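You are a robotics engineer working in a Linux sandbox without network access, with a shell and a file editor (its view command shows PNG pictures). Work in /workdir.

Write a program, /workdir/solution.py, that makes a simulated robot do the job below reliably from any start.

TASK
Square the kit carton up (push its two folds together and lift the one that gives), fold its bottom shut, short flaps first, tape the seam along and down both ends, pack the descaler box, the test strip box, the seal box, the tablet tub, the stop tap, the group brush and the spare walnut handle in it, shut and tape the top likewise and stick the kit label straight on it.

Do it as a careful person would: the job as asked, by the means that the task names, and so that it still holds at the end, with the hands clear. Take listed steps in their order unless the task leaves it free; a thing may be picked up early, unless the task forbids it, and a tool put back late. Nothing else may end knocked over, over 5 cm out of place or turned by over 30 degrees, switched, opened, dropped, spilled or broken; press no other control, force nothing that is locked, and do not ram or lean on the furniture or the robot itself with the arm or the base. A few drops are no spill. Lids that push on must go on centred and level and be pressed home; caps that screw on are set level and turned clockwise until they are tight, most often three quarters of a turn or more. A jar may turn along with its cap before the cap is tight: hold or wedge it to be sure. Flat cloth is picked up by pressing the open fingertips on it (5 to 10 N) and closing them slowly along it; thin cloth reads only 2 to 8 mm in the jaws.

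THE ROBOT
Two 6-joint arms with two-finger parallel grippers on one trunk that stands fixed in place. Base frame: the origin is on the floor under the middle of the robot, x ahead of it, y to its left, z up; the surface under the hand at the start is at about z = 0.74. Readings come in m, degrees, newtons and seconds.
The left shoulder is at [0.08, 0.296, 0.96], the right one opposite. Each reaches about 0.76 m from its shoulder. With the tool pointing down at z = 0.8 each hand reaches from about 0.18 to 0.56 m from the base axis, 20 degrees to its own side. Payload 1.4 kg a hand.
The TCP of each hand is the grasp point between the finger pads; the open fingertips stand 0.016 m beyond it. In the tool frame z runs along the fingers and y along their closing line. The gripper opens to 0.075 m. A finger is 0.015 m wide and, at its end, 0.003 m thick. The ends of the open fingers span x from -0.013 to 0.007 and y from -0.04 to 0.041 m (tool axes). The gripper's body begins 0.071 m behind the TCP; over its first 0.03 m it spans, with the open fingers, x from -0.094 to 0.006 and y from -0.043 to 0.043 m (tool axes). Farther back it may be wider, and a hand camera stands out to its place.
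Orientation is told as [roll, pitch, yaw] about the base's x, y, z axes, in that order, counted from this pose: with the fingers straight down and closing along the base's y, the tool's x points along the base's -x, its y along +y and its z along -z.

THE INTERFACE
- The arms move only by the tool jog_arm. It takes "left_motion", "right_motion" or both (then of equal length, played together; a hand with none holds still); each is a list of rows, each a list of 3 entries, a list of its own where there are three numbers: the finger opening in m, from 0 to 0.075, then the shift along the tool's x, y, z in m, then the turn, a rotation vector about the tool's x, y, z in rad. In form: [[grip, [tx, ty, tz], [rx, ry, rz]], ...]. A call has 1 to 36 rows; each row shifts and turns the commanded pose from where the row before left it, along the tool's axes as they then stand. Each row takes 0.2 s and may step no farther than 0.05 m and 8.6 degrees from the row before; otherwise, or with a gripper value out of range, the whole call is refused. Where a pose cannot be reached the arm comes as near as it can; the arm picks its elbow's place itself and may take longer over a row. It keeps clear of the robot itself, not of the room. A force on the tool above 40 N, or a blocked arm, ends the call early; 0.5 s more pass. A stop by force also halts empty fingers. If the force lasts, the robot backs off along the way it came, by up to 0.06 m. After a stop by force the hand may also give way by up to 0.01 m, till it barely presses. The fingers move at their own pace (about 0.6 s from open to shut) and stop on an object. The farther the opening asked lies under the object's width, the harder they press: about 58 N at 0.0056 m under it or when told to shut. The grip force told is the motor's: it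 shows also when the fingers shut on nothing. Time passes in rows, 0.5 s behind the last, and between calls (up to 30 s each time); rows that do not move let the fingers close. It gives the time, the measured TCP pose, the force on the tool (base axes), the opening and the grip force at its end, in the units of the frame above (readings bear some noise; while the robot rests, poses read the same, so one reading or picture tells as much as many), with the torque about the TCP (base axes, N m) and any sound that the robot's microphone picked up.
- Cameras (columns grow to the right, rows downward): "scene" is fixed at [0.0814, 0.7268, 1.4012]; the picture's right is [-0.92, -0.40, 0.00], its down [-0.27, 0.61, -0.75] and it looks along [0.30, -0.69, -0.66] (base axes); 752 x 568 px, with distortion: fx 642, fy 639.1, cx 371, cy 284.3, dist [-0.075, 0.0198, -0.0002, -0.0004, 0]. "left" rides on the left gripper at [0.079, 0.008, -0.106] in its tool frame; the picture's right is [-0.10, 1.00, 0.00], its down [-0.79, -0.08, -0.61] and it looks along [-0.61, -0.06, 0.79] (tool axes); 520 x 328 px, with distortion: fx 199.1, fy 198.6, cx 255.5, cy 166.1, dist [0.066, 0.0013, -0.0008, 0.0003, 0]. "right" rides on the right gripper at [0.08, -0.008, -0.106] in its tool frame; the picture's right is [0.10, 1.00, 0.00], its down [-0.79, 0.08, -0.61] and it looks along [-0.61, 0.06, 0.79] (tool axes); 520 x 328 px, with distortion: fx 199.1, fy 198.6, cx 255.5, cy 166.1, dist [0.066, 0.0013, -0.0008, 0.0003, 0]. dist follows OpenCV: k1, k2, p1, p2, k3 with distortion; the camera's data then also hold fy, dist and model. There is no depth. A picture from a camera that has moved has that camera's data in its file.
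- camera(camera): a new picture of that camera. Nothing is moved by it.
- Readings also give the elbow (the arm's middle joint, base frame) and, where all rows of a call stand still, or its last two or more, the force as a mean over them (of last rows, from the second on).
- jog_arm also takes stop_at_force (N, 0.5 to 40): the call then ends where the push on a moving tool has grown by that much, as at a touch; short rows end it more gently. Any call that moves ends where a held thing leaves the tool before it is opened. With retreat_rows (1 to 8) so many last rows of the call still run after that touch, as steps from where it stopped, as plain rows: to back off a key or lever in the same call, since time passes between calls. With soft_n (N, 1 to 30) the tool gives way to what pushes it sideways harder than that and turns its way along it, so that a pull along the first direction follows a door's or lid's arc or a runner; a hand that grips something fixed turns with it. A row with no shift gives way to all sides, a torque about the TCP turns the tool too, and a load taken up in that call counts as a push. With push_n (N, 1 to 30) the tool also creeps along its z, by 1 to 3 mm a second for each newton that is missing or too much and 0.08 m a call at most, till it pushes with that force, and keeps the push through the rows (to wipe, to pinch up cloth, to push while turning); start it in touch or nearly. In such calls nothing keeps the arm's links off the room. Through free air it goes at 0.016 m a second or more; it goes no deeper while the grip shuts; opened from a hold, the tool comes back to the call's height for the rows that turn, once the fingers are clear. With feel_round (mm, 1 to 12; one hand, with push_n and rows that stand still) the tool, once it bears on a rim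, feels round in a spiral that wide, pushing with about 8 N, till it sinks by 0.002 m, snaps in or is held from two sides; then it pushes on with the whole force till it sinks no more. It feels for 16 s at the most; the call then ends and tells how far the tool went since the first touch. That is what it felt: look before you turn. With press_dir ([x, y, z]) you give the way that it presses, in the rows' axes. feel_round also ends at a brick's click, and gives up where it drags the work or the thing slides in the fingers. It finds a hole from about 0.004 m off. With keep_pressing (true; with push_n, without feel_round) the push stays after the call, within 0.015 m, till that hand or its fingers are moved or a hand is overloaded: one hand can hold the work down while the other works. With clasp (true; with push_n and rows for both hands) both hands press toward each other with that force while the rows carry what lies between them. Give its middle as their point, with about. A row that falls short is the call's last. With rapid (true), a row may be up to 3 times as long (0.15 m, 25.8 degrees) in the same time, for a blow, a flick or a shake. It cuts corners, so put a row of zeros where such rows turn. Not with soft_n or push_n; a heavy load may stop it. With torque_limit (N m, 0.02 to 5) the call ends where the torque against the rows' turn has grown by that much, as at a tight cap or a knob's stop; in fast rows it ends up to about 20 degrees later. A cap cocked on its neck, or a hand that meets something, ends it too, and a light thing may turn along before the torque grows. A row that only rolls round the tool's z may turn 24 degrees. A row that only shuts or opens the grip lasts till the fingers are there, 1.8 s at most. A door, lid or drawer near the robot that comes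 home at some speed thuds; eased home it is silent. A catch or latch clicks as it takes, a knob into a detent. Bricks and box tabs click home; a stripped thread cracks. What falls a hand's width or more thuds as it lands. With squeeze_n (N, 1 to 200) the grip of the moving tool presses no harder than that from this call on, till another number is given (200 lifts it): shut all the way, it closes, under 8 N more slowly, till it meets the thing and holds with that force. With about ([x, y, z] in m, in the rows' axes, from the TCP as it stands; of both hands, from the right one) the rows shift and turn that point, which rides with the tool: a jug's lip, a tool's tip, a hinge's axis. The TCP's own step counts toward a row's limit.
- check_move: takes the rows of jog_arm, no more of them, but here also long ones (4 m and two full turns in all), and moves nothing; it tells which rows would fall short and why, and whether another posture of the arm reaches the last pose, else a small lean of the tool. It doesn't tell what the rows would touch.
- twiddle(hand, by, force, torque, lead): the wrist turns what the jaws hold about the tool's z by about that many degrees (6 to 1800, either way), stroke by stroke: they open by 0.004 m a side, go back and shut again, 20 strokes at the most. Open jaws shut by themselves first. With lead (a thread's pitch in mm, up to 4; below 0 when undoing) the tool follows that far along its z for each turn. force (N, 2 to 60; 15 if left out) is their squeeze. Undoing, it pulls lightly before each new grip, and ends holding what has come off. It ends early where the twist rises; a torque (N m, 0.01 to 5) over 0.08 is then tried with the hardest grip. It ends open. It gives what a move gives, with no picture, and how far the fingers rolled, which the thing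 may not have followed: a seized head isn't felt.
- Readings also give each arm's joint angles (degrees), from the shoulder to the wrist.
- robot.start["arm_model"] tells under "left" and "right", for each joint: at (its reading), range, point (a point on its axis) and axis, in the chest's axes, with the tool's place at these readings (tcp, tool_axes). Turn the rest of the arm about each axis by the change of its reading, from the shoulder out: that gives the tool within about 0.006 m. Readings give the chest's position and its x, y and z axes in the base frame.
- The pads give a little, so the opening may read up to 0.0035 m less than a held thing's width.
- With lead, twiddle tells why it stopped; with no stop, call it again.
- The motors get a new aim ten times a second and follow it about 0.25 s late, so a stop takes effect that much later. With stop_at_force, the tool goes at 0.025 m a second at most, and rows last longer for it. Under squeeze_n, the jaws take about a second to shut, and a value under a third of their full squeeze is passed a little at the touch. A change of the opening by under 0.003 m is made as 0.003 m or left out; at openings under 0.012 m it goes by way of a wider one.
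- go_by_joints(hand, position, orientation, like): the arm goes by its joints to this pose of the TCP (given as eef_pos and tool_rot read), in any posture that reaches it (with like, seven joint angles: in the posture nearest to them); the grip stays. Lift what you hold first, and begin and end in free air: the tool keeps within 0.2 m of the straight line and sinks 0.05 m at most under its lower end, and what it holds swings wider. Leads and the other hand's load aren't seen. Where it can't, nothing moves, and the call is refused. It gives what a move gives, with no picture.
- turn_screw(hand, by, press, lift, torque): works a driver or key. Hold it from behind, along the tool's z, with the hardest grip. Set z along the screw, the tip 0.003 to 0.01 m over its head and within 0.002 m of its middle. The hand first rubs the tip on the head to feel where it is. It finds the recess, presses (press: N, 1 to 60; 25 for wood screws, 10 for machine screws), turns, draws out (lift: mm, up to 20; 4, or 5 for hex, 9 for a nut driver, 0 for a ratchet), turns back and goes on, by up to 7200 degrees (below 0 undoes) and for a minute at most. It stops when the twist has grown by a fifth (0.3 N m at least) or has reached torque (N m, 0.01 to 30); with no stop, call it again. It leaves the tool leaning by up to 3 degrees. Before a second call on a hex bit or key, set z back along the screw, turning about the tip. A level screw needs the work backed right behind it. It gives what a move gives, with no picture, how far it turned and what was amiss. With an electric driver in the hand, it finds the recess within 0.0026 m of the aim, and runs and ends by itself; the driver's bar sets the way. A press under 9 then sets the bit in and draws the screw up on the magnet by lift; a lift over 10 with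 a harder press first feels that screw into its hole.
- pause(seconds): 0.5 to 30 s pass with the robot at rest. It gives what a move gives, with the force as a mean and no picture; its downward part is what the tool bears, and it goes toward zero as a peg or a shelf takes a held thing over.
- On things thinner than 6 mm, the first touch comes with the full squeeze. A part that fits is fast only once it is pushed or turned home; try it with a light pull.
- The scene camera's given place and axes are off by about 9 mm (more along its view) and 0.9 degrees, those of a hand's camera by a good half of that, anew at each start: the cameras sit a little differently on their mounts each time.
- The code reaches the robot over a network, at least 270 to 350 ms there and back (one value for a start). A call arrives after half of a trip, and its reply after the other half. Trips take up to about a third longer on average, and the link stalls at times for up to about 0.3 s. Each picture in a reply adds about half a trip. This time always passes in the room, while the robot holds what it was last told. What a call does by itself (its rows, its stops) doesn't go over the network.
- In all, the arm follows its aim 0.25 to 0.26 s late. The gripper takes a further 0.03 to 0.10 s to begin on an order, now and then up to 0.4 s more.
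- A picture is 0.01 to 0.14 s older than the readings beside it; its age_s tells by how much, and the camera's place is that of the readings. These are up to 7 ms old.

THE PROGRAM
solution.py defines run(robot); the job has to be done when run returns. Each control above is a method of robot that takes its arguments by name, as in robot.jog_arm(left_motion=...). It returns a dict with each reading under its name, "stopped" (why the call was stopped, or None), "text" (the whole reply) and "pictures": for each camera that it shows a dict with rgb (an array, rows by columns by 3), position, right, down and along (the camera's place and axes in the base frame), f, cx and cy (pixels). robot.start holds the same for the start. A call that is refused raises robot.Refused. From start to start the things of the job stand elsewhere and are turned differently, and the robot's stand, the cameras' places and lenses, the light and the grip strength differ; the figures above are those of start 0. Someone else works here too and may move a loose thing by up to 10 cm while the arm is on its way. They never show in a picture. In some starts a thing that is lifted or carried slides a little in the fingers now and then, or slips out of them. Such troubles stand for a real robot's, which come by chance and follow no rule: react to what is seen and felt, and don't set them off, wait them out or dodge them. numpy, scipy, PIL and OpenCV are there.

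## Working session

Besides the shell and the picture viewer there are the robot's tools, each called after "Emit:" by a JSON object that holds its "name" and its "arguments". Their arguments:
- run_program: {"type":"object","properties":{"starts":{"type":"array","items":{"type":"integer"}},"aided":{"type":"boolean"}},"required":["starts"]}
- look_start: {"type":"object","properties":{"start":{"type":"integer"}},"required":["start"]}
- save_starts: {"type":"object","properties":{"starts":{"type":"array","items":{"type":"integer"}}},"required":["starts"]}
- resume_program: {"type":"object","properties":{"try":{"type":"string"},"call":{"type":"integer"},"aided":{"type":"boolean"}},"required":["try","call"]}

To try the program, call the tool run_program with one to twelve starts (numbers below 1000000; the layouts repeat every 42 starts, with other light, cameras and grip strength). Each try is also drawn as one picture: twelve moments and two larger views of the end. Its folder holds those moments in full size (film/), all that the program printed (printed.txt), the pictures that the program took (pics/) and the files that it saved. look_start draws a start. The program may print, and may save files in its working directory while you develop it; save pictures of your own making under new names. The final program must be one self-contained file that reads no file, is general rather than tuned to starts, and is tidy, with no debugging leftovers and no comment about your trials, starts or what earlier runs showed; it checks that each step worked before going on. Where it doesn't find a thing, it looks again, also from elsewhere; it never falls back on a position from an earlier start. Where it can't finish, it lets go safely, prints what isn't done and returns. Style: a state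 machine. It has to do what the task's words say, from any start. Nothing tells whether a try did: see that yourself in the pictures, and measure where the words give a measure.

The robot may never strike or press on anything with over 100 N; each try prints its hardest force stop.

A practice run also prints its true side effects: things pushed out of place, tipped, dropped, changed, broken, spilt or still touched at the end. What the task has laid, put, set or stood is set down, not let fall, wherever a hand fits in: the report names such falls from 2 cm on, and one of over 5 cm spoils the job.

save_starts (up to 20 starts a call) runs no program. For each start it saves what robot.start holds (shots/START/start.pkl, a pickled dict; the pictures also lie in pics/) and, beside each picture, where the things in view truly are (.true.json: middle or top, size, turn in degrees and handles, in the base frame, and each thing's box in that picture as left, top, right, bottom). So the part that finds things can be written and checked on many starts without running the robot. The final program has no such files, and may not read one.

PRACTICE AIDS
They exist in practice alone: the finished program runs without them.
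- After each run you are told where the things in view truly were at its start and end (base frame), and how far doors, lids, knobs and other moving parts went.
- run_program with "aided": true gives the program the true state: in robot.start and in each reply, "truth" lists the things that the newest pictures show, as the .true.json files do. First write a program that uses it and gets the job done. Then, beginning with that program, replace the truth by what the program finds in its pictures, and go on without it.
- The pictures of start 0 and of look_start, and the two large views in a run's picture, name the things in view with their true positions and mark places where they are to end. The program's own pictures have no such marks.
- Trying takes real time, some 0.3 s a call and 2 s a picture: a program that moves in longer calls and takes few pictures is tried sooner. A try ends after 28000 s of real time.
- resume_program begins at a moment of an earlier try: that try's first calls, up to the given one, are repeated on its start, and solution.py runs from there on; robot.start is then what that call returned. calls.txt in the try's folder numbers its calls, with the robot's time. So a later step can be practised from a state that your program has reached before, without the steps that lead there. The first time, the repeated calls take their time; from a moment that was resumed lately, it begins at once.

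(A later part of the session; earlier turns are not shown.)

```bash
cd /workdir && cat src/survey.py src/camera.py
```

```text
# ---------------------------------------------------------------- looking

def parked(hand):
    return Pose(vec(0.27, 0.42 * hand.arm.side, 0.99), DOWN)


class Watcher(Rig):
    """The robot with what it has seen of the table."""

    def __init__(self, robot):
        super().__init__(robot)
        self.calibration = Calibration()
        self.table_tones, self.edges = {}, None
        self.carton, self.or_else, self.astray = None, [], []
        self.items = kit_items()
        self.gun, self.label, self.leaflet = tools()

    def standing_about(self, without=()):
        return [thing for thing in (self.gun, self.label, self.leaflet, *self.items)
                if thing.at is not None and thing not in without]

    def obstacles(self, without=()):
        if self.carton is None:
            return [block(vec(0.6, 0), 0, (0.9, 1.6, 0.1)), block(vec(0.82, 0), 0, (0.4, 1.0, 0.32))]
        blocks = [thing.block() for thing in self.standing_about(without)]
        if "opening" in without:
            return blocks + self.carton.panels()[::3] + self.carton.panels()[1::3]
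        return blocks + [self.carton.block()] * ("carton" not in without)

    def on_the_table(self, points, inside=0.0):
        return ((points[..., :2] > self.edges[0] + inside) & (points[..., :2] < self.edges[1] - inside)).all(-1)

    def picture(self, hand=None):
        name = hand.name if hand else "scene"
        picture = Picture(self.take({**self.reply, "heard": None, **self.robot.camera(camera=name)})["pictures"][name], hand)
        self.calibration.apply([picture])
        for other in self.hands.values():
            if other is not hand:
                middles, radii = other.balls()
                picture.hide(middles[0], radii)
        if name in self.table_tones:
            classify(picture, self.table_tones[name])
        return picture

    def park(self, *hands):
        for hand in hands:
            self.swing(hand, parked(hand))

    def make_way(self, hand, aside=0.25):
        """Parks the other arm, unless it is so far on its own side."""
        other = self.other(hand)
        if other.aim.p[1] * other.arm.side < aside and not other.holds:
            self.park(other)

    def tour(self, hand, poses):
        """Pictures from these poses, taken in a short order."""
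        pictures, poses = [], list(poses)
        while poses:
            pose = poses.pop(int(np.argmin([joint_distance(hand.q, hand.arm.solve(pose)) for pose in poses])))
            self.swing(hand, pose)
            self.pause(0.5)
            pictures.append(self.picture(hand))
        return pictures

    def overview(self, hand):
        """Poses from which a hand's camera shows its half of the table."""
        s = hand.arm.side
        return [view_of(on_table((x, s * y)), 0.36, s * azimuth, elevation) for x, y, azimuth, elevation in
                ((0.28, 0.0, -40, 72), (0.48, 0.0, -30, 65), (0.6, 0.22, -10, 60), (0.3, 0.3, 0, 76), (0.45, 0.45, 20, 68))]

    def calibrate(self):
        """Looks at the room from many postures and learns from it where cameras and hands truly are."""
        self.park(self.left, self.right)
        pictures = [self.picture()]
        chance = np.random.default_rng(int(self.reply["time_s"] // 60) + 1)
        for hand in self.hands.values():
            poses = self.overview(hand)
            while len(poses) < 16:
                target = chance.uniform((0.45, -0.25, TABLE), (0.85, 0.25, 0.95))
                way = target - chance.uniform((0.15, -0.15, 0.92), (0.55, 0.5, 1.25)) * [1, hand.arm.side, 1]
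                elevation = np.degrees(np.arcsin(-way[2] / norm(way)))
                pose = view_of(target, norm(way), bearing(way), elevation, chance.uniform(-100, 100))
                if hand.arm.reach(pose) > 8 and self.room(hand, hand.arm.inverse(pose))[0] > 0.04:
                    poses.append(pose)
            pictures += self.tour(hand, poses)
            self.park(hand)
        if self.calibration.fit(pictures) < 1000:
            raise Trouble("the cameras could not be calibrated")
        for hand in self.hands.values():
            hand.arm = self.calibration.arm(hand.name)
            hand.aim = hand.arm.forward(hand.wanted)
        for name in Calibration.PLACE:
            self.table_tones[name] = table_tone([picture for picture in pictures if picture.name == name])
        for picture in pictures:
            classify(picture, self.table_tones[picture.name])
        self.edges = table_edges(pictures)
        return pictures

    def spot(self, thing, pictures, near=vec(0.5, 0), within=0.6):
        """Whether the pictures show a thing round this place. If so, it is known to be there."""
        big = [other.block() for other in self.standing_about([thing]) if other not in self.items]
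        if thing in self.items and self.carton is not None and self.carton.standing:
            big.append(grown(self.carton.block(), 0.005))

        def allowed(points):
            return np.all([self.on_the_table(points, -0.02)] + [distance_to(points, obstacle) > 0 for obstacle in big], 0)
        return thing.find(pictures, near, within, allowed)

    def seek(self, *things, pictures=()):
        """Finds things wherever they are, if need be in new pictures from all round."""
        missing = [thing for thing in things if not (pictures and self.spot(thing, pictures))]
        pictures = []
        for hand in self.hands.values():
            if missing and not len(hand.held):
                poses = [pose + (self.clear_height() - min(pose.tip[2], self.clear_height())) * Z for pose in self.overview(hand)]
                pictures += self.tour(hand, [pose for pose in poses if self.ease({hand: [pose]}) > 0.005])
                self.park(hand)
                missing = [thing for thing in missing if not (pictures and self.spot(thing, pictures))]
        if missing:
            raise Trouble("not found: " + ", ".join(thing.name for thing in missing))

    def clear_height(self):
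        return TABLE + 0.05 + (self.carton.block()[2][2] if self.carton else 0.1)

    def take_view(self, hand, points, farthest=0.4, aside=0.12):
        """Takes a hand, so far to its own side of them, to where its camera shows these points."""
        self.make_way(hand, 0.0)
        s, middle = hand.arm.side, (points.min(0) + points.max(0)) / 2
        poses = {choice: view_of(middle + s * choice[0] * Y, farthest - choice[1], -s * choice[2], choice[3], dip=choice[4])
                 for choice in product((0.0, 0.12), (0, 0.05, 0.1), range(-45, 91, 15), (38, 50, 62, 74), (14, 24))}
        choices = [choice for choice, pose in poses.items() if s * (pose.p - middle)[1] > aside]
        choice, _ = self.easiest(choices, lambda choice: {hand: [poses[choice]]}, gap=OPEN, cost=lambda choice:
                                 0.05 * (1 - in_view(poses[choice], points)) + choice[1] / 20 + abs(choice[3] - 62) / 4000)
        self.swing(hand, poses[choice].opened(OPEN))

    def look_for(self, hand, thing):
        """Looks for a thing round the place where it was, and then everywhere."""
        self.take_view(hand, thing.block()[0] + thing.size[2] * Z + CORNERS * vec(0.1, 0.1, 0), 0.34, aside=-1.0)
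        self.pause(0.5)
        if not self.spot(thing, [self.picture(hand), self.picture()], thing.at, 0.13):
            self.seek(thing)

    def carton_picture(self, hand):
        """A picture that counts less beyond the table, where floor and room may have the carton's colour."""
        picture, (near, far) = self.picture(hand), self.edges
        table = block((near + far) / 2, 0, (*(far - near - 0.016), 0.001))
        picture.trust = 0.25 + 0.75 * picture.facing([table, self.leaflet.block()])
        return picture

    def see_carton(self):
        """Looks at the carton from both sides: it is as expected, or else like the other guess that fits best."""
        expected = [self.carton, *self.or_else]
        pictures, hands = [], [hand for hand in self.hands.values() if not hand.holds]
        for attempt, farthest in enumerate((0.4, 0.5, 0.45)):
            for hand in hands:
                self.take_view(hand, np.vstack(self.carton.parts()), farthest)
            self.pause(0.5)
            pictures = pictures[-3:] + [self.carton_picture(hand) for hand in (*hands, None)]
            guesses = [*expected, *(guess.sought(pictures) for guess in expected if attempt)]
            fits = [guess.fitted(pictures) for guess in guesses]
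            carton, fit = max(fits, key=lambda pair: pair[1].support * (1.012 if pair is fits[0] else 1.0))
            agreement = fit.agreement * min(fit.views, 1.0)
            if agreement > 0.65:
                self.carton = carton
            if agreement > 0.8:
                self.or_else = []
                return pictures
        raise Trouble("the carton does not look as it should")


# ---------------------------------------------------------------- cameras and their calibration

HAND_CAMERA = vec(0.08, 0, -0.106)
FINGER_HULL = ((0.017, (-0.013, 0.008), (-0.001, 0.005)), (-0.03, (-0.04, 0.012), (-0.001, 0.02)),
               (-0.075, (-0.09, 0.012), (-0.012, 0.028)))


class Picture:
    """A picture with the lens's distortion taken out. Its camera's place and axes are those told
    until a calibration sets them."""

    def __init__(self, shot, hand=None):
        self.focus, self.centre = vec(shot["f"], shot.get("fy", shot["f"])), vec(shot["cx"], shot["cy"])
        K = np.array([[self.focus[0], 0, self.centre[0]], [0, self.focus[1], self.centre[1]], [0, 0, 1]])
        rgb = np.asarray(shot["rgb"], np.uint8)
        maps = cv2.initUndistortRectifyMap(K, vec(*shot.get("dist", [0] * 5)), None, K, rgb.shape[1::-1], cv2.CV_32FC1)
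        self.rgb = cv2.remap(rgb, *maps, cv2.INTER_CUBIC, borderMode=cv2.BORDER_REPLICATE)
        self.hidden = 1 - cv2.remap(np.ones(rgb.shape[:2], np.uint8), *maps, cv2.INTER_NEAREST)
        self.place = vec(*shot["position"])
        self.axes = Rot.from_matrix(np.column_stack([shot["right"], shot["down"], shot["along"]])).as_matrix()
        self.name, self.mount = "scene", (self.place, self.axes)
        self.labels, self.trust = None, 1.0
        if hand is not None:
            p, R = hand.reading.p, hand.reading.R
            self.name, self.q = hand.name, hand.q - GIVE * hand.torque
            self.mount = R.T @ (self.place - p), R.T @ self.axes
            self.hidden[int(0.72 * len(rgb)):] = 1
            for side in (-1, 1):
                finger = [[x, side * (hand.gap / 2 + y), z] for z, xs, ys in FINGER_HULL for x in xs for y in ys]
                outline = cv2.convexHull(self.project(p + np.array(finger) @ R.T)[0].astype(np.int32))
                cv2.fillConvexPoly(self.hidden, outline, 1)
                cv2.polylines(self.hidden, [outline], True, 1, 14)

    def project(self, points):
        """Pixels and depths of points."""
        local = (points - self.place) @ self.axes
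        return local[..., :2] / np.maximum(local[..., 2:], 0.01) * self.focus + self.centre, local[..., 2]

    def hide(self, middles, radii):
        """Marks what these balls may cover."""
        pixels, depths = self.project(middles)
        for pixel, depth, radius, distance in zip(pixels, depths, radii, norm(middles - self.place)):
            if depth > 0.3 * distance:
                size = 1.25 * radius * self.focus[0] * distance / depth ** 2
                cv2.circle(self.hidden, pixel.astype(int).tolist(), int(size) + 2, 1, -1)

    def facing(self, blocks):
        """The pixels that look at one of these blocks."""
        pixels = np.dstack(np.meshgrid(*(np.arange(1.5, size, 4) for size in self.rgb.shape[1::-1])))
        rays = np.dstack([(pixels - self.centre) / self.focus, np.ones(pixels.shape[:2])]) @ self.axes.T
        met = np.any([blocked(self.place, rays, obstacle) for obstacle in blocks], 0)
        return cv2.resize(np.uint8(met), self.rgb.shape[1::-1], interpolation=cv2.INTER_NEAREST)

    def sample(self, image, points):
        """An image of this picture's size at a grid of points; 0 outside of it."""
        pixels, depths = self.project(points)
        pixels[depths < 0.03] = -9
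        return cv2.remap(image, pixels.astype(np.float32), None, cv2.INTER_LINEAR)

    def features(self):
        """Rays to the picture's features, in the camera's axes, and their looks."""
        grey = cv2.cvtColor(self.rgb, cv2.COLOR_RGB2GRAY)
        points, looks = cv2.SIFT_create(1200, contrastThreshold=0.015).detectAndCompute(grey, 1 - self.hidden)
        if len(points) < 2:
            return np.zeros((2, 3)), np.zeros((2, 128), np.float32)
        flat = (np.array([point.pt for point in points]) - 0.25 - self.centre) / self.focus
        return unit(np.c_[flat, np.ones(len(flat))]), np.sqrt(looks / looks.sum(1)[:, None])


def match_features(pictures):
    """For the features that two pictures share: both pictures' numbers and both rays."""
    features = [picture.features() for picture in pictures]
    found = []
    for a, (rays_a, looks_a) in enumerate(features):
        for b, (rays_b, looks_b) in enumerate(features[:a]):
            if norm(pictures[a].place - pictures[b].place) < 0.03:
                continue
            likeness = looks_a @ looks_b.T
            i, j = np.arange(len(likeness)), likeness.argmax(1)
            best, mutual = likeness[i, j], likeness.argmax(0)[j] == i
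            likeness[i, j] = -1
            good = mutual & (1 - best < 0.64 * (1 - likeness.max(1))) & (norm(rays_a - rays_b[j]) > 0.015)
            if good.sum() >= 6:
                found.append((np.full(good.sum(), a), np.full(good.sum(), b), rays_a[good], rays_b[j[good]]))
    if not found:
        raise Trouble("the pictures have nothing in common")
    return [np.concatenate(part) for part in zip(*found)]


def epipolar_system(places, axes, matches, scale):
    """Normal equations for shifting and turning each camera so that matched rays meet, and by what they miss."""
    A, B, rays_a, rays_b = matches
    a, b = np.einsum("nij,nj->ni", axes[A], rays_a), np.einsum("nij,nj->ni", axes[B], rays_b)
    length = norm(places[B] - places[A], keepdims=True)
    t = (places[B] - places[A]) / length
    ab, ta, tb = np.cross(a, b), np.cross(t, a), np.cross(t, b)
    size = np.sqrt((ta ** 2 + tb ** 2).sum(1, keepdims=True) + 0.01)
    miss = (t * ab).sum(1, keepdims=True)
    by_shift = (ab - t * miss) / length
    slopes = np.hstack([-by_shift, np.cross(tb, a), by_shift, np.cross(b, ta)]) / size
    miss = (miss / size)[:, 0]
    weight = 0.3 / (1 + (miss / scale) ** 2) / scale
    columns = np.hstack([A[:, None] * 6 + np.arange(6), B[:, None] * 6 + np.arange(6)])
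    J = sparse.csr_matrix(((slopes * weight[:, None]).ravel(), columns.ravel(), np.arange(len(miss) + 1) * 12),
                          shape=(len(miss), 6 * len(places)))
    return (J.T @ J).toarray(), J.T @ (weight * miss), miss


class Calibration:
    """How far cameras and arms are from where they are read, in mm and degrees: each camera's shift and turn
    on its mount, then for each arm its joints' offsets and the TCP's error in a middle posture."""
    SPREAD = np.r_[4, 4, 9, [0.6] * 3, ([3, 3, 6] + [0.4] * 3 + [0.3] * 3 + [3] * 3 + [1.5] * 3) * 2]
    PLACE = {"scene": 0, "left": 6, "right": 21}

    POSTURE = vec(0, 20, 85, 75, 90, 0)

    def __init__(self):
        self.errors = np.zeros(len(self.SPREAD))

    def arm(self, name, errors=None):
        own = (self.errors if errors is None else errors)[self.PLACE[name] + 6:][:9]
        q = self.POSTURE
        return TrueArm(name, own[:6], own[6:] / 1000 + Arm(name).forward(q).p - TrueArm(name, own[:6]).forward(q).p)

    def cameras(self, pictures, errors):
        places, axes = (np.array(part) for part in zip(*(picture.mount for picture in pictures)))
        for name, k in self.PLACE.items():
            own = [i for i, picture in enumerate(pictures) if picture.name == name]
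            places[own] += axes[own] @ errors[k:k + 3] / 1000
            axes[own] = axes[own] @ Rot.from_rotvec(errors[k + 3:k + 6], degrees=True).as_matrix()
            if own and name != "scene":
                p, R = self.arm(name, errors).chain(np.array([pictures[i].q for i in own]))[:2]
                places[own], axes[own] = p + np.einsum("nij,nj->ni", R, places[own]), R @ axes[own]
        return places, axes

    def apply(self, pictures):
        for picture, place, axes in zip(pictures, *self.cameras(pictures, self.errors)):
            picture.place, picture.axes = place, axes

    def fit(self, pictures):
        """Finds the errors from what the pictures share; returns how many matches agree with them."""
        matches = match_features(pictures)
        for scale in np.geomspace(0.08, 0.003, 24):
            places, axes = self.cameras(pictures, self.errors)
            H, g, miss = epipolar_system(places, axes, matches, scale)
            moved = (self.cameras(pictures, self.errors + step) for step in np.eye(len(self.errors)) * 0.01)
            J = np.array([np.c_[p - places, rotvec(R @ axes.transpose(0, 2, 1))].ravel() / 0.01 for p, R in moved])
            self.errors -= np.linalg.solve(J @ H @ J.T + np.diag(self.SPREAD ** -2), J @ g + self.errors / self.SPREAD ** 2)
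        self.apply(pictures)
        return (np.abs(miss) < 0.005).sum()


def view_of(target, distance, azimuth, elevation, roll=0.0, dip=14.0):
    """The pose in which a hand's camera looks this way at the target, with the fingers pointing `dip` under it."""
    way = cos(elevation) * heading(azimuth) - sin(elevation) * Z
    R = turn(way, roll) @ tool_axes(way, -sin(elevation) * heading(azimuth) - cos(elevation) * Z) @ turn(Y, dip)
    return Pose(target - distance * way - R @ HAND_CAMERA, R)


def in_view(pose, points):
    """The share of these points that a hand's camera shows from this pose."""
    down, right, depth = (((points - pose.p) @ pose.R - HAND_CAMERA) @ turn(Y, -37.6)).T * [[-1], [1], [1]]
    eye = pose.p + pose.R @ HAND_CAMERA
    framed = (-0.7 * depth < down) & (down < 0.1 * depth) & (np.abs(right) < 1.1 * depth)
    return np.mean(framed & ~blocked(eye, points - eye, STAND[0]))
```

```bash
cd /workdir && cat src/fold.py
```

```text
# ---------------------------------------------------------------- squaring, turning and folding the carton

ASIDE, FORK_ASIDE = 0.047, 0.035      # how far on the near side of the middle the fingers touch short flaps and folds


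def flap_axes(inward, edge, lean_in, lean_along):
    """The tool across a flap, fingers down; they lean to point inward and along its edge."""
    return turn(np.cross(inward, Z), lean_in) @ turn(np.cross(edge, Z), lean_along) @ tool_axes(-Z, -edge)


def on_flap(carton, inward, fold, radius, outside=0.0):
    """The point on an upper flap's middle line at this radius from its hinge, and the way it moves in folding."""
    short = abs(inward @ carton.along) > 0.7
    hinge = carton.middle + (SHORT_HINGE if short else LONG_HINGE) * Z - ((LENGTH if short else WIDTH) + BOARD) / 2 * inward
    way = cos(fold) * inward - sin(fold) * Z
    return hinge + radius * (cos(fold) * Z + sin(fold) * inward) - outside * way, way


def press_pose(hand, point):
    """Shut fingers that stand on a point. The farther and higher it is, the more they lean."""
    reach = point - hand.arm.base
    out = heading(bearing(reach))
    return tip_at(point, tool_axes(-Z + np.interp(norm(reach[:2]) + 0.6 * reach[2], (0.36, 0.52), (0.2, 0.6)) * out, -out))


def fork_pose(carton, skew, depth):
    """The open right hand with the fold that lifts on its lower finger, `depth` from the tip."""
    u, pitch = carton.along, 68
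    slope = lambda degrees: cos(degrees) * u + sin(degrees) * Z
    touch = (carton.at + LENGTH / 2 * u + BOARD * Z - FORK_ASIDE * carton.across + WIDTH * slope(skew)
             + BOARD * slope(skew - 90) - depth * slope(max(skew, pitch)))
    fingers = np.interp(skew, (60, 125), (0.3, 0.4)) * carton.across - slope(pitch)
    return tip_at(touch + OPEN / 2 * slope(pitch + 90), tool_axes(fingers, -carton.across)), touch


def pin_pose(carton, outside, height):
    """The left hand's shut fingers at the near edge, where the lower flap stands out from under the upper one."""
    u, w = carton.along, carton.across
    return tip_at(carton.at - 0.03 * u - (LONG_HINGE + FLAP + outside) * w + height * Z, tool_axes(-Z + 0.47 * w + 0.27 * u, -u))


def stop_pose(carton, away=0.0, height=0.001, lean=37):
    """The left hand's shut fingers against the fold that stays down."""
    u, w = carton.along, carton.across
    return tip_at(carton.at - (LENGTH / 2 + away) * u - FORK_ASIDE * w + height * Z, tool_axes(sin(lean) * u - cos(lean) * Z, -w))


def clasp_pose(hand, point, u, pitch, away=0.0):
    """Shut fingers on a short wall; the point is the middle between both hands."""
    s = hand.arm.side
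    lean = turn(-u, pitch) @ np.cross(Z, u)
    return tip_at(point - s * (LENGTH / 2 + BOARD / 2 + away) * u, tool_axes(cos(74) * lean + sin(74) * s * u, s * u))


def short_pinch(hand, carton, raised=0.0):
    """The fingers on both sides of the upright short flap on this hand's side."""
    edge = heading(carton.yaw + carton.skew)
    inward = hand.arm.side * np.cross(edge, Z)
    point = carton.middle + (SHORT_HINGE + FLAP - 0.02 + raised) * Z - hand.arm.side * (LENGTH + BOARD) / 2 * carton.along
    return Pose(point, flap_axes(inward, edge, 0, 20))


def short_push(hand, carton, fold, force=0.0):
    """The end of the outer finger's pad on a short flap. As the hand sinks, it keeps near the near long flap,
    which then fits in under the camera's arm."""
    inward = hand.arm.side * carton.along
    touch, way = on_flap(carton, inward, fold, 0.06, BOARD / 2)
    touch = touch + 0.002 * inward - np.interp(fold, (0, 45), (0.02, ASIDE)) * carton.across
    R = flap_axes(inward, carton.across, np.interp(fold, (0, 60, 90, 130), (0, 22, 22, 12)), np.interp(fold, (60, 110), (12, 0)))
    gap = np.interp(fold, (70, 105), (0.045, 0.016))
    return tip_at(touch + gap / 2 * np.sign(R[:, 1] @ inward) * R[:, 1], R).opened(gap).pushing(force * way, touch)


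def short_ready(hand, carton, raised=0.0):
    """The fingers on both sides of a short flap or above it, not yet touching it."""
    inward = hand.arm.side * carton.along
    tip = short_push(hand, carton, 0).tip - 0.014 * inward + raised * Z
    return tip_at(tip, flap_axes(inward, carton.across, 0, 12 + 160 * raised)).opened(0.045)


def astride(hand, carton, depth, gap, clear=0.0):
    """Open fingers astride a short wall: the outer one so far clear of it, the inner one on its folded flap."""
    inward = hand.arm.side * carton.along
    middle = on_flap(carton, inward, 0, -depth)[0] + ((gap - BOARD) / 2 - clear) * inward - ASIDE * carton.across
    return tip_at(middle, flap_axes(inward, carton.across, 0, np.interp(depth, (-0.05, 0.0), (15, 0)))).opened(gap)


def long_pinch(carton, side, fold, depth=0.03, lead=0.0):
    """The left hand's fingers on both sides of the near (side 1) or far (side -1) long flap."""
    inward = side * carton.across
    return tip_at(on_flap(carton, inward, fold, FLAP - depth)[0], flap_axes(inward, carton.along, -fold - lead, 25))


def long_push(hand, carton, fold, force=0.0):
    """Shut fingers on a long flap: the left ones on the far flap, the right ones on the near flap."""
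    s, u = hand.arm.side, carton.along
    inward = -s * carton.across
    touch, way = on_flap(carton, inward, fold, np.interp(fold, (30, 90), (0.07, 0.064)), BOARD / 2)
    fingers = -Z + 0.4 * inward + 0.9 * u if s > 0 else -Z + 0.7 * inward - 0.4 * u
    touch = touch - s * np.interp(fold, (35, 55, 85), (0.015, 0.025, 0.04)) * u
    return tip_at(touch, tool_axes(fingers, -X)).pushing(force * way)


def steps(first, last, size):
    """Even steps from the first value (left out) to the last."""
    return np.linspace(first, last, int(np.ceil(abs(last - first) / size)) + 1)[1:]


class Folder(Carrier):
    """The robot as it works on the carton."""

    def each(self, pose_of):
        return {hand: pose_of(hand) for hand in self.hands.values()}

    def swing_both(self, poses):
        for hand, pose in poses.items():
            self.swing(hand, pose)

    def held_up(self):
        return [hand for hand in self.hands.values() if hand.pose.p[2] > hand.aim.p[2] + 0.014]

    def spots(self, yaws):
        """The carton, square, at free places in the middle of the table."""
        places = product(np.arange(0.36, 0.5, 0.01), np.arange(-0.04, 0.05, 0.02), yaws)
        return [replace(self.carton.moved(x, y, yaw), skew=90.0) for x, y, yaw in places if x > self.edges[0][0] + 0.105
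                and gap_between(block(vec(x, y), yaw, (0.25, 0.18, 0)), self.standing_about()) > 0.015]

    def slide(self, *goals):
        """Presses on the flat or shut carton with both hands and slides it to these places in turn."""
        start = self.carton
        if start.skew > 45:
            height, ys = start.block()[2][2], (-0.065, -0.04, 0.04, 0.065) if start.standing else (-0.03, 0.03)
            spots = [(vec(-x, y, height), vec(x, -y, height)) for x in (0.095, 0.07) for y in ys]
        else:
            spots = [(vec(a, y, 0.009), vec(a + 0.24, y, 0.01)) for a in (-0.09, -0.03, 0.02) for y in (0.0, -0.08, 0.04)]

        def paths(spot, cartons):
            return {hand: [press_pose(hand, carton.at + turn(Z, carton.yaw) @ point) for carton in cartons]
                    for hand, point in zip(self.hands.values(), spot)}
        spot, _ = self.easiest(spots, lambda spot: paths(spot, (start, start.towards(goals[0], 0.5), *goals)), without=["carton"])
        way = paths(spot, start.way_to(*goals))
        self.swing_both(self.each(lambda hand: (way[hand][0] + 0.035 * Z).opened(0.0)))
        self.settle(self.left, self.right, within=0.003)
        force = (-8.0 if start.shut else -5.0) * Z
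        self.both(self.each(lambda hand: way[hand][0].pushing(force)), 6)
        felt = self.each(lambda hand: np.clip((hand.pose.p - hand.aim.p) @ Z, -0.005, 0.003) * Z)
        self.track(self.each(lambda hand: [pose.pushing(force) + felt[hand] for pose in way[hand]]),
                   chunk=5, most=0.9 * norm(force), within=0.004)
        self.both(self.each(lambda hand: way[hand][-1] + 0.04 * Z), 4)
        self.carton = goals[-1]

    def pin_down(self, outside, height):
        """Lowers the left fingertips at the flat carton's near edge and then presses; returns their height."""
        pose = pin_pose(self.carton, outside, height)
        self.move(self.left, pose, step=0.003)
        self.both({self.left: pose.pushing(0.5 * self.carton.across - 7 * Z)}, 4)
        return self.left.pose.tip[2] - TABLE

    def pin(self):
        """Feels for the strip of the lower sheet that stands out and presses on it; returns its felt height."""
        carton, left = self.carton, self.left
        table = self.pin_down(0.016, 0.001)
        inside, clear = 0.009, 0.0058
        for _ in range(4):
            self.move(left, left.aim.slack(), pin_pose(carton, 0.016, table + 0.02))
            hover = table + clear
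            for outside in np.linspace(0.014, -inside, 4):
                self.move(left, pin_pose(carton, outside, hover), step=0.004)
                hover += 0.7 * (TABLE + table + clear - left.pose.tip[2])
            height = self.pin_down(-inside, table + 0.0025)
            if height > table + 0.0055:
                clear -= 0.001
            elif height < table + 0.0008:
                inside, clear = inside + 0.004, clear + 0.0005
            else:
                return height
        return None

    def break_open(self):
        """Holds the lower sheet down by its edge and pushes the right fold toward the left one, so that it rises.
        Returns whether the hold lasted."""
        carton, left, right = self.carton, self.left, self.right

        def push(skew, share=1.0):
            pose, touch = fork_pose(carton, skew, np.interp(skew, (10, 60), (0.007, 0.018)))
            along, up = np.interp(skew, (2, 25, 60), (3.5, 4, 3.8)), np.interp(skew, (2, 25, 60), (1, 0.6, -0.3))
            return pose.pushing(share * (up * Z - along * (carton.along + 0.45 * carton.across)), touch)
        ready = push(2).slack() + 0.015 * carton.along
        self.swing_both({left: pin_pose(carton, 0.016, 0.04).opened(0.0), right: (ready + 0.05 * Z).opened(OPEN)})
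        self.settle(left, right, within=0.002)
        self.both({left: pin_pose(carton, 0.016, 0.012), right: ready.pushing(-0.5 * Z)}, 5)
        strip = self.pin()
        holding = lambda: strip is not None and left.pose.tip[2] > TABLE + strip - 0.0013
        if holding():
            self.move(right, push(2), step=0.008)
            self.play({right: [push(skew) for skew in steps(2, 35, 3)]})
        held = holding()
        if held:
            self.play({right: [push(skew) for skew in steps(35, 60, 3)]})
            self.play({right: [push(skew, np.interp(skew, (15, 60), (0.1, 0.8))) for skew in steps(60, 10, 5)]})
        elif strip is not None:
            self.play({right: [push(skew, 0) for skew in steps(35, 5, 5)]})
        self.move(right, right.aim.slack() + 0.03 * carton.along + 0.01 * Z, right.aim.slack() + 0.03 * carton.along + 0.06 * Z)
        self.move(left, left.pose + 0.003 * Z, pin_pose(carton, 0.005, 0.06), step=0.015)
        return held

    def push_square(self):
        """Pushes the two folds together, and the short walls on past upright, so that they stay square."""
        carton, left, right = self.carton, self.left, self.right
        u, first = carton.along, carton.skew
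        along = lambda skew: np.interp(skew, (15, 45, 60, 90, 110, 135), (8, 6.5, 5.5, 3.5, 2, 1))
        down = lambda skew: np.interp(skew, (15, 45, 60, 90, 100, 120, 135), (0, 1.5, 2, 4, 6, 5, 4))
        stop = lambda force: stop_pose(carton).pushing(force * u - 2 * Z)

        def push(skew, along, down):
            pose, touch = fork_pose(carton, skew, np.interp(skew, (2, 10, 60, 90, 135), (0.008, 0.016, 0.022, 0.024, 0.034)))
            return pose.pushing(-along * u - down * Z, touch)

        def squeeze(skews, share=1.0):
            self.play({left: [stop(share * along(skew)) for skew in skews],
                       right: [push(skew, share * along(skew), share * down(skew)) for skew in skews]})
        ready = push(first, 0, 0) + 0.02 * u
        self.swing_both({left: stop_pose(carton, 0.018, 0.05).opened(0.0), right: (ready + 0.05 * Z).opened(OPEN)})
        self.settle(left, right, within=0.003)
        self.both({left: stop_pose(carton, 0.018, 0.003), right: ready}, 5)
        for force in (2, along(first)):
            self.both({left: stop(force), right: push(first, force, 0)}, 6)
        midway = max(52.0, first + 5)
        squeeze(steps(first, midway, 2.5))
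        if norm(left.pose.tip - right.pose.tip) > norm(left.aim.tip - right.aim.tip) + 0.024:
            squeeze(steps(midway, first, 5), 0.2)
            self.both({left: stop_pose(carton, 0.025, 0.05), right: ready + 0.02 * Z})
            return
        squeeze(steps(midway, max(100.0, midway + 3), 2.5))
        self.move(left, stop_pose(carton, 0.04, 0.04), stop_pose(carton, 0.14, 0.1, 15))
        self.play({right: [push(skew, along(skew), down(skew)) for skew in steps(100, 136, 3)]})
        self.pause(2)
        self.play({right: [push(skew, 0, np.interp(skew, (95, 130), (-3, 2))) for skew in steps(136, 85, 5)]})
        self.move(right, right.aim.slack() + 0.05 * (u + Z))

    def roll_plan(self, carton, x):
        """For rolling the carton away from the robot by a quarter turn: the way of the point between the hands,
        as (point, long axis, pitch), and the carton after it."""
        below = carton.middle[2] - TABLE
        ahead = WIDTH / 2 + BOARD if carton.standing else LONG_HINGE + (BOARD / 2 if carton.shut else FLAP)
        first = carton.middle - 0.035 * carton.across
        way = []
        for angle, lift in [(0, 0), (0, 0.005)] + [(a, 0.012) for a in range(5, 91, 5)] + [(90, 0.006), (90, 0), (90, -0.005)]:
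            share = min(angle / 60, 1.0)
            place = first + vec(angle / 90 * (x - first[0]), -share * first[1], 0)
            point = on_table(place, below * cos(angle) + (ahead + 0.035) * sin(angle) + lift)
            way.append((point, heading(carton.yaw + share * (-90 - carton.yaw)), 37 + angle))
        if carton.standing:
            return way, Carton(on_table((x, 0)), -90.0, 90.0, shut=True)
        return way, Carton(on_table((x, 0)), -90.0, carton.skew, standing=True, shut=carton.shut)

    def clasps(self, carton):
        return self.each(lambda hand: [clasp_pose(hand, *at) for at in self.roll_plan(carton, 0.38)[0][:13:4]])

    def roll(self):
        """Clasps the carton by its short walls, off their middle, and lets it turn between the fingertips."""
        def leaving(hand, way):
            point, u, pitch = way[-2]
            return [clasp_pose(hand, point + 0.003 * Z, u, pitch - 5, 0.018),
                    clasp_pose(hand, point + 0.03 * Z, u, pitch - 45, 0.06)]

        def poses(x):
            way = self.roll_plan(self.carton, x)[0]
            return self.each(lambda hand: [clasp_pose(hand, *at) for at in way[10::5]] + leaving(hand, way))
        places = [x for x in np.arange(0.32, 0.45, 0.01) if x > self.edges[0][0] + 0.11]
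        x, _ = self.easiest(places, poses, lambda x: abs(x - 0.37) / 50, without=["carton"])
        way, after = self.roll_plan(self.carton, x)
        first, u, pitch = way[0]
        pressing = lambda hand, point, u, pitch: clasp_pose(hand, point, u, pitch).pushing(4 * hand.arm.side * u + 0.5 * Z)
        self.swing_both(self.each(lambda hand: clasp_pose(hand, first + 0.07 * Z, u, pitch + 15, 0.04).opened(0.0)))
        self.both(self.each(lambda hand: clasp_pose(hand, first, u, pitch, 0.025)))
        self.settle(self.left, self.right, within=0.003)
        self.both(self.each(lambda hand: pressing(hand, *way[0])), 8)
        self.carton, self.or_else = after, [self.carton]
        self.play(self.each(lambda hand: [pressing(hand, *at) for at in way[1:]]))
        self.both(self.each(lambda hand: leaving(hand, way)[0]), 4)
        self.both(self.each(lambda hand: leaving(hand, way)[1]))

    def steer(self, goal):
        """Takes the open carton by its short flaps and slides it to a new place.
        Returns whether both were gripped, which squares it."""
        start = self.carton
        self.swing_both(self.each(lambda hand: short_pinch(hand, start, 0.06).opened(0.045)))
        self.settle(self.left, self.right, within=0.003)
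        self.both(self.each(lambda hand: short_pinch(hand, start)), 4)
        self.play(self.each(lambda hand: [hand.aim.opened(0.0)]), squeeze_n=30)
        gripped = [hand.gap > 0.001 for hand in self.hands.values()]
        if any(gripped):
            self.track(self.each(lambda hand: [short_pinch(hand, carton) for carton in start.way_to(goal, goal)]),
                       chunk=4, most=6.0, within=0.004)
            self.carton = goal
        self.play(self.each(lambda hand: [hand.aim.opened(0.045)]))
        self.both(self.each(lambda hand: short_pinch(hand, self.carton, 0.06)))
        return all(gripped)

    def fold_short(self, farthest=135):
        """Folds both short flaps at once, and well past level, as they spring back. Returns the hands that were held up."""
        carton = self.carton
        force = lambda fold: np.interp(fold, (0, 15, 90, 135), (1, 5.5, 5.5, 7.5))
        self.swing_both(self.each(lambda hand: short_ready(hand, carton, 0.05)))
        self.settle(self.left, self.right, within=0.003)
        self.both(self.each(lambda hand: short_ready(hand, carton)), 4)
        self.play(self.each(lambda hand: [short_push(hand, carton, fold, force(fold)) for fold in (0, *steps(0, farthest, 5))]))
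        self.carton, held_up = replace(carton, folds=(0.0, 70.0, 0.0, 70.0)), self.held_up()
        self.play(self.each(lambda hand: [short_push(hand, carton, fold) for fold in steps(farthest, 60, 8)]))
        self.both(self.each(lambda hand: astride(hand, carton, -0.055, 0.06, 0.008)))
        return held_up

    def crease_short(self, farthest=152):
        """Squeezes each short flap against its wall so far that it springs back to level.
        Returns False if a hand is held up by a flap that still stands."""
        carton, depth = self.carton, 0.032
        hinge = carton.middle[2] + SHORT_HINGE
        self.swing_both(self.each(lambda hand: astride(hand, carton, -0.09, 0.06, 0.008)))
        self.both(self.each(lambda hand: astride(hand, carton, -0.04, 0.06, 0.008)))
        self.settle(self.left, self.right, within=0.002)
        force = lambda deep: np.interp(deep, (-0.02, 0), (0, -6)) * Z
        self.play(self.each(lambda hand: [astride(hand, carton, deep, 0.06, 0.008).pushing(force(deep))
                                          for deep in steps(-0.04, depth, 0.008)]))
        down = not self.held_up()
        if down:
            self.track(self.each(lambda hand: [astride(hand, carton, depth, gap).pushing(-5 * Z)
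                                               for gap in (0.05, 0.042, 0.034, 0.034)]), within=0.002, most=5.0, squeeze_n=200)
            gap = lambda hand: BOARD + (hinge - hand.pose.tip[2]) * np.tan(np.radians(180 - farthest))
            self.play(self.each(lambda hand: [astride(hand, carton, depth, gap(hand)).pushing(-5 * Z)] * 2))
        self.play(self.each(lambda hand: [astride(hand, carton, depth, gap, 0.004) for gap in (0.036, 0.05) if down]
                            + [astride(hand, carton, deep, 0.06, 0.008) for deep in steps(depth, -0.09, 0.02)]))
        self.carton = replace(carton, folds=(carton.folds[0], 90.0 * down, carton.folds[2], 90.0 * down))
        return down

    def bend_long(self, side, farthest, goal=None):
        """Pinches a long flap and bends it over; with a goal, then slides the carton there by it."""
        carton, left = self.carton, self.left
        first = carton.folds[1 - side]
        self.make_way(left)
        self.swing(left, long_pinch(carton, side, first, -0.03).opened(0.04))
        self.settle(left, within=0.003)
        self.move(left, long_pinch(carton, side, first), step=0.015)
        self.set_grip(left, 0.0, squeeze_n=200)
        if left.gap < 0.001:
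            self.set_grip(left, 0.04)
            self.move(left, long_pinch(carton, side, first, -0.03))
            raise Trouble("a long flap was not gripped")
        self.play({left: [long_pinch(carton, side, fold, lead=min(fold, 5)).pushing(-5 * Z)
                          for fold in (first, *steps(first, farthest, 5))]})
        rest = 0.55 * farthest
        self.play({left: [long_pinch(carton, side, fold).pushing(-2 * Z) for fold in steps(farthest, rest, 5)]})
        if goal is not None:
            self.track({left: [long_pinch(moved, side, rest) for moved in carton.way_to(goal, goal)]}, within=0.004)
            carton = goal
        self.set_grip(left, 0.035)
        self.move(left, long_pinch(carton, side, rest, -0.035))
        folds = list(carton.folds)
        folds[1 - side] = rest
        self.carton = replace(carton, folds=tuple(folds))

    def press_long(self):
        """Pushes both long flaps down together; returns whether they went all the way."""
        carton = self.carton
        first = min(carton.folds[0], carton.folds[2]) - 5
        outward = lambda hand: hand.arm.side * carton.across
        self.swing_both(self.each(lambda hand: (long_push(hand, carton, first) + 0.03 * Z + 0.035 * outward(hand)).opened(0.0)))
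        self.settle(self.left, self.right, within=0.003)
        self.both(self.each(lambda hand: long_push(hand, carton, first) + 0.012 * outward(hand)))
        force = lambda fold: np.interp(fold - first, (5, 25, 70), (0, 4.5, 6))
        self.track(self.each(lambda hand: [long_push(hand, carton, fold, force(fold)) for fold in steps(first, 90, 4)]),
                   most=6.0, within=0.006)
        down = max(hand.pose.tip[2] for hand in self.hands.values()) < carton.top[2] + 0.014
        self.play(self.each(lambda hand: [long_push(hand, carton, fold) for fold in (80, 70, 60, 50)]))
        self.both(self.each(lambda hand: hand.aim + 0.05 * Z + 0.06 * outward(hand)))
        self.carton = replace(carton, folds=(47.0, carton.folds[1], 47.0, carton.folds[3]))
        return down
```

```bash
cd /workdir && cat src/tape.py src/pack.py; head -5 runs/096_start34/calls.txt; ls runs/096_start34/pics | tail -30 | tr '\n' ' '; cat runs/096_start34/pics/$(ls runs/096_start34/pics | grep json | tail -1)
```

```text
# ---------------------------------------------------------------- taping

ROLLER, ROLLER_RADIUS = vec(0.235, -0.033, 0.023), 0.0115      # in the gun's axes, as it sags in the jaws
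SEAM_END = LENGTH / 2 + BOARD / 2
TAIL = 0.055


def gun_grasp(gun):
    return replace(grasp_of(gun, 0, 6), gap=0.06)


def seam_axes(carton):
    """The way that the tape is drawn, the side that the right hand is on, and up."""
    return np.array([-carton.along, -carton.across, Z])


def gun_pose(carton, grasp, place, pitch, force=np.zeros(3)):
    """The right hand with the gun's roller at a place in the seam's axes, the handle raised by `pitch`."""
    way, side, _ = axes = seam_axes(carton)
    nose = -cos(pitch) * way - sin(pitch) * Z
    G, roller = np.column_stack([nose, np.cross(side, nose), side]), carton.top + place @ axes
    return Pose(roller + G @ (grasp.pose.p - ROLLER), G @ grasp.pose.R).pushing(force @ axes, roller)


def seam_hold(carton, height=0.0, down=0.0, along=0.0):
    """The left hand's open fingers, one on each long flap."""
    pose = tip_at(carton.top + 0.005 * carton.along + height * Z, flap_axes(carton.across, carton.along, 0, 28))
    return pose.pushing(along * carton.along - down * Z)


def side_hold(carton, height=0.0, down=0.0, along=0.0):
    """The left hand's fingers on the far long flap, beside the gun's way."""
    u, w = carton.along, carton.across
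    pose = tip_at(carton.top - 0.02 * u + 0.064 * w + height * Z, tool_axes(-Z - 0.58 * w + 0.25 * u, -w))
    return pose.pushing(along * u - down * Z)


def unpressed(carton):
    """The carton before its long flaps are pressed, which turns an empty one a little."""
    return replace(carton, yaw=carton.yaw - 5 * (not carton.shut))


def tape_shows(pictures, points, normal, across):
    """For each point on a face of the carton: whether most pictures that show it well have it in another colour
    than the board on both sides, or else whether none shows it."""
    patches = points[:, None] + vec(-0.008, 0.008, -0.055, -0.04, 0.04, 0.055)[:, None] * across
    votes = np.zeros(len(points))
    for picture in pictures:
        red, blue = (picture.sample(np.float32(tones(picture)[..., k]), patches) for k in (0, 1))
        taped = np.hypot(*(hue[:, :2].mean(1) - np.median(hue[:, 2:], 1) for hue in (red, blue))) > 0.07
        brownish = np.float32(showing(picture, "cardboard", "tape", "orange", "walnut", "brass", "black"))
        seen = (picture.sample(brownish, patches) > 0.99).all(1)
        votes += seen * (unit(picture.place - points) @ normal > 0.33) * np.where(taped, 1, -0.9)
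    return votes >= 0


class Stroke:
    """Leads the gun's roller over the carton. The wrist is soft, so each step makes up for what the last fell short."""

    def __init__(self, rig, force):
        self.rig, self.carton, self.grasp, self.force = rig, rig.carton, rig.right.holds[1], force
        self.lead = np.zeros(3)

    def place(self):
        pose = self.rig.right.pose
        roller = pose.p + pose.R @ self.grasp.pose.R.T @ (ROLLER - self.grasp.pose.p)
        return seam_axes(self.carton) @ (roller - self.carton.top)

    def to(self, along, up, pitch, push=0.0, down=0.0, pressing=None):
        """One step, with a force along the seam and one downward. On the axis `pressing` the carton sets the place."""
        wanted = vec(along, 0, up)
        pose = gun_pose(self.carton, self.grasp, wanted + self.lead, pitch, vec(push, 0, -down))
        self.rig.move(self.rig.right, pose, step=0.012, turn_step=5, carrying=True)
        miss = wanted - self.place()
        if pressing is not None:
            miss[pressing] = -0.8 * self.lead[pressing]
        self.lead = np.clip(self.lead + 0.6 * miss, -0.04, 0.04)
        return self.place()

    def on_top(self, along, up, pitch, push, down):
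        """One step on the carton's top; returns the roller's height."""
        height = self.to(along, up, pitch, push, down, pressing=2)[2]
        if height < -0.012:
            raise Trouble("the roller has slipped off the top")
        return height


class Taper(Folder):
    """The robot with the tape gun."""

    def taping_spot(self):
        """The spot that the carton can be slid to by a flap and where a stroke is easiest."""
        wall, grasp = SEAM_END + ROLLER_RADIUS, gun_grasp(self.gun)
        places = ((-wall - 0.04, -TAIL, 106), (-wall, 0.012, 104), (wall - 0.02, 0.012, 34),
                  (wall, -0.035, 32), (wall + 0.04, -TAIL, 62))

        def paths(spot):
            before = unpressed(spot)
            stroke = [gun_pose(spot, grasp, vec(along, 0, up), pitch) for along, up, pitch in places]
            return {self.left: [seam_hold(spot, 0.08), seam_hold(spot), *[side_hold(spot)] * 3, long_pinch(before, 1, 29, -0.02),
                                long_push(self.left, before, 20) + 0.02 * (Z + spot.across)],
                    self.right: stroke + [parked(self.right)] * 2}
        best = on_table((0.455 if self.carton.shut else 0.44, 0))
        held, self.right.held = self.right.held, balls_of(self.gun, grasp)
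        try:
            return self.easiest(self.spots(range(-50, -25, 3)), paths, without=["carton"], touch=0.02,
                                cost=lambda spot: norm(spot.at - best) / 5 + abs(spot.yaw + 32) / 700)[0]
        finally:
            self.right.held = held

    def tape_up_the_end(self, stroke):
        """Rolls the tape up the right end and over its edge. The force is eased there, or the roller would leap."""
        carton, left, wall, push = self.carton, self.left, -SEAM_END - ROLLER_RADIUS, stroke.force + 1
        self.swing(self.right, gun_pose(carton, stroke.grasp, vec(wall - 0.04, 0, -0.04), 106), carrying=True)
        self.swing(left, seam_hold(carton, 0.085).opened(0.06))
        self.settle(left, within=0.003)
        self.move(left, seam_hold(carton, 0.045), seam_hold(carton, 0.02, 6), seam_hold(carton, 0, 14), step=0.008)
        for short in (0.025, 0.025, 0.005):
            stroke.to(wall - short, -TAIL, 106)
        stroke.to(wall, -TAIL, 106, 3, pressing=0)
        self.move(left, seam_hold(carton, 0, 16, push - 3))
        wall = stroke.to(wall, -TAIL, 106, push, pressing=0)[0]
        for up in steps(-TAIL, 0.012, 0.0065):
            if stroke.to(wall, up, 106, np.interp(up, (-0.024, -0.008), (push, 2)), pressing=0)[0] > wall + 0.005:
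                break
        self.move(left, seam_hold(carton, 0, 16))
        for along in (0.016, *[0.026] * 5):
            if stroke.to(wall + along, 0.008, 102, 1, 1, 2)[0] > wall + 0.023:
                break
        for along, down in ((0.026, 4), (0.026, 8), (0.032, 9), (0.042, 10)):
            stroke.on_top(wall + along, 0.008, 106 - 280 * along, 2, down)
        return wall + along

    def tape_along(self, stroke, first):
        """Moves the holding hand aside and rolls the tape along the seam; returns the roller's height."""
        carton, left = self.carton, self.left
        self.move(left, left.pose + 0.01 * Z, left.pose + 0.04 * Z - 0.02 * carton.along, step=0.02)
        self.move(left, side_hold(carton, 0.03).opened(0.03), side_hold(carton), side_hold(carton, 0, 14), step=0.015)
        top = stroke.place()[2]
        for along in (*steps(first, 0.095, 0.018), 0.101, 0.107):
            height = stroke.on_top(along, top, np.interp(along, (first, 0.09), (92, 34)), 2, stroke.force)
            top = max(height, top - 0.002)
        return top

    def tape_down_the_end(self, stroke, top):
        """Rolls the tape over the left edge and down that end, and tips the gun so that its blade cuts."""
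        carton, left, r = self.carton, self.left, ROLLER_RADIUS
        self.move(left, side_hold(carton, 0, 16, 4 - stroke.force))
        top = min(top, stroke.to(0.105, top, 32, 1.5, 1, 2)[2] + 0.001)
        for along in steps(0.105, SEAM_END + 0.03, 0.004):
            wall, _, height = stroke.to(along, top, 32, 1.5, 1, 2)
            if height < top - 0.005:
                break
        for _ in range(8):
            wall, _, height = stroke.to(wall + 0.003, min(height - 0.009, top - r), 32, 1, 1)
            if height < top - r - 0.001:
                break
        for push in (0, -3, -stroke.force):
            wall = stroke.to(wall, top - r - 0.008, 32, push, 1, 0)[0]
        for up in steps(top - r - 0.008, top - r - TAIL + 0.008, 0.008):
            stroke.to(wall, up, 32, -stroke.force, 2, 0)
        self.heard = ""
        for pitch in (41, 49, 56, 63, 70):
            stroke.to(wall + max(0.0, 0.0314 * cos(112.5 - pitch) - r), up, pitch, -6, pressing=0)
            if "snap" in self.heard:
                break
        self.move(left, side_hold(carton, 0, 16))
        stroke.to(wall + 0.04, up, pitch)
        self.move(left, left.pose + 0.01 * Z, left.pose + 0.05 * Z + 0.03 * carton.across, step=0.02)

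    def tape_holds(self):
        """Looks at both ends of the carton; tells whether tape lies down them and all along the seam."""
        carton, pictures = self.carton, []
        u, w = carton.along, carton.across
        for hand in self.hands.values():
            s = hand.arm.side
            poses = {view: view_of(carton.top - s * SEAM_END * u - 0.02 * Z, view[0], bearing(s * u) + view[1], view[2], dip=26)
                     for view in product((0.2, 0.24, 0.17), range(-60, 61, 15), (35, 45, 55))}
            view, ease = self.easiest(poses, lambda view: {hand: [poses[view]]}, gap=OPEN,
                                      cost=lambda view: (1 - cos(view[1]) * cos(view[2])) / 25 + abs(view[0] - 0.2) / 10)
            if ease > 0.012:
                self.swing(hand, poses[view].opened(OPEN))
                self.pause(0.5)
                pictures.append(self.picture(hand))
        pictures.append(self.picture())
        seam = tape_shows(pictures, carton.top + np.linspace(-0.11, 0.11, 23)[:, None] * u, Z, w)
        below = carton.top - steps(0.01, 0.038, 0.007)[:, None] * Z
        ends = [tape_shows(pictures, below + s * (SEAM_END + BOARD / 2) * u, s * u, w) for s in (-1, 1)]
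        return seam.all() and np.all(ends)

    def draw_tape(self, force):
        """Holds the long flaps down and draws one strip up the right end, along the seam and down the left end."""
        stroke, self.or_else = Stroke(self, force), [replace(self.carton, folds=(90.0,) * 4)]
        self.tape_down_the_end(stroke, self.tape_along(stroke, self.tape_up_the_end(stroke)))
        self.carton, self.or_else = self.or_else[0], [self.carton]


# ---------------------------------------------------------------- packing

FLOOR = 2 * BOARD
UPRIGHT = (1, -4, -6, -9)

# In the order of packing: the shift along the item's own x, the place across the carton and the height of what it
# rests on. All stay near the middle of the carton's length, since the short flaps dip in at its ends as they are folded.
SLOTS = {"descaler box": (0.0, -0.055, 0.0),
         "test strip box": (0.0, 0.058, 0.0),
         "spare walnut handle": (0.007, 0.021, 0.0),
         "group brush": (-0.013, -0.009, 0.0),
         "seal box": (0.0, 0.052, 0.024),
         "tablet tub": (0.0, -0.05, 0.034),
         "stop tap": (0.0, 0.046, 0.05)}


def slot_of(carton, thing, grasp, flip):
    """An item's place and turn in the carton."""
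    shift, aside, base = SLOTS[thing.name]
    yaw = carton.yaw + flip - bearing(grasp.pose.R[:, 0])
    return carton.at + shift * heading(yaw) + aside * carton.across + (FLOOR + base) * Z, yaw


def way_in(carton, thing, grasp, flip, tilt, lean, shoulder):
    """Poses from above the flaps down to an item's slot. The hand is long, so it lies along the carton, and near
    a wall it tilts toward the middle. High up it leans away from the shoulder, to spare the wrist."""
    _, aside, base = SLOTS[thing.name]
    (at, yaw), outward = slot_of(carton, thing, grasp, flip), np.sign(aside) * carton.across
    level, edge, depth = grasp.at(at, yaw), at - thing.width / 2 * outward, carton.block()[2][2] - FLOOR - base

    def turned(tilt, lean):
        R = turn(np.cross(at - shoulder, Z), lean) @ turn(np.cross(outward, Z), tilt)
        return Pose(edge + R @ (level.p - edge), R @ level.R)
    return [turned(0, lean + 9) + (depth + 0.024) * Z - 0.6 * aside * carton.across,
            turned(0.4 * tilt, lean) + (depth - 0.06) * Z - 0.4 * aside * carton.across,
            turned(tilt, 0.3 * lean) + 0.04 * Z, turned(tilt, 0)]


class Packer(Taper):
    """The robot as it puts the items into the open carton."""

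    def easiest_way_in(self, thing, grasp):
        """The way to an item's slot, and its margin."""
        way = lambda choice: way_in(self.carton, thing, grasp, *choice, self.left.arm.base)
        choice, ease = self.easiest(list(product((0, 180), range(0, 28, 3), (0, 4, 8))), lambda choice: {self.left: way(choice)},
                                    lambda choice: (choice[1] + choice[2]) / 2500,
                                    without=["opening"], gap=thing.width + 0.004, touch=0.007)
        return way(choice), ease

    def lower_in(self, way):
        """Takes the held item in along this way, lets go of it and comes back out.
        Where another item holds the fingers up, it tries a little to the side."""
        left = self.left
        self.swing(left, way[0], carrying=True)
        self.settle(left, within=0.003, carrying=True)
        self.move(left, *way[1:-1], step=0.02, carrying=True)
        for aside in (0.0, 0.007, -0.007, 0.012, 0.0035):
            above, pose = (pose + aside * self.carton.across for pose in way[-2:])
            self.move(left, above, step=0.012, carrying=True)
            self.settle(left, carrying=True)
            self.move(left, pose + 0.012 * Z, step=0.012, carrying=True)
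            self.settle(left, within=0.004, carrying=True)
            self.move(left, pose, step=0.004)
            if (left.pose.p - pose.p)[2] < 0.017:
                break
        self.let_go(left, left.gap + 0.009)
        self.move(left, above, step=0.015)
        self.move(left, way[1], way[0])

    def put_in(self, thing):
        """Sets an item down in its slot, or else makes it readier for that."""
        left = self.left
        grasps = [grasp for lean in UPRIGHT for grasp in self.usable(left, thing, square_grasps(thing, [lean]), 0.003)[:3]]
        ways = [(grasp, *self.easiest_way_in(thing, grasp)) for grasp in grasps[thing.misses % max(len(grasps), 1):]]
        grasp, way, ease = max(ways, key=lambda way: min(way[2], 0.004), default=(None, None, -1.0))
        if ease < (-0.006 if thing.readied else 0.004):
            thing.readied = True
            self.move_one([thing], [grown(self.carton.block(), 0.06)], [-4])
        elif self.take_up(left, thing, grasp):
            self.lower_in(way)

    def shift_tub(self, hand):
        """Presses on the tub's lid and draws it out from under the short flap on this hand's side."""
        carton, (_, aside, base) = self.carton, SLOTS["tablet tub"]
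        inward, height = hand.arm.side * carton.along, FLOOR + base + TUB_HEIGHT
        pose = tip_at(carton.at - 0.014 * inward + aside * carton.across + height * Z, flap_axes(inward, carton.across, 0, 0))
        above = tip_at(pose.tip + 0.12 * Z, flap_axes(inward, carton.across, 0, 15)).opened(0.0)
        self.make_way(hand)
        self.swing(hand, above)
        self.move(hand, pose + 0.015 * Z, step=0.02)
        self.settle(hand)
        self.move(hand, pose.pushing(-4 * Z), step=0.005)
        self.track({hand: line(hand.aim, hand.aim + 0.014 * inward, 0.004)}, most=4.0, within=0.003)
        self.move(hand, hand.aim.slack() + 0.015 * Z, above, step=0.02)


1 1.0 s jog_arm
2 3.5 s jog_arm
3 3.9 s camera
4 5.8 s jog_arm
5 7.3 s pause
965_left.json 965_left.png 966_right.json 966_right.png 967_scene.json 967_scene.png 971_left.json 971_left.png 972_right.json 972_right.png 973_scene.json 973_scene.png 980_left.json 980_left.png 981_right.json 981_right.png 982_scene.json 982_scene.png 986_left.json 986_left.png 987_right.json 987_right.png 988_scene.json 988_scene.png 992_left.json 992_left.png 993_right.json 993_right.png 994_scene.json 994_scene.png {"position": [0.2306, 0.6157, 1.6097], "right": [-0.9594, -0.2821, 0.0], "down": [-0.2148, 0.7304, -0.6483], "along": [0.1829, -0.622, -0.7614], "f": 693.0, "cx": 371.0, "cy": 284.3, "fy": 689.9, "dist": [-0.075, 0.0198, -0.0002, -0.0004, 0], "model": "radial", "age_s": 0.054}
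```

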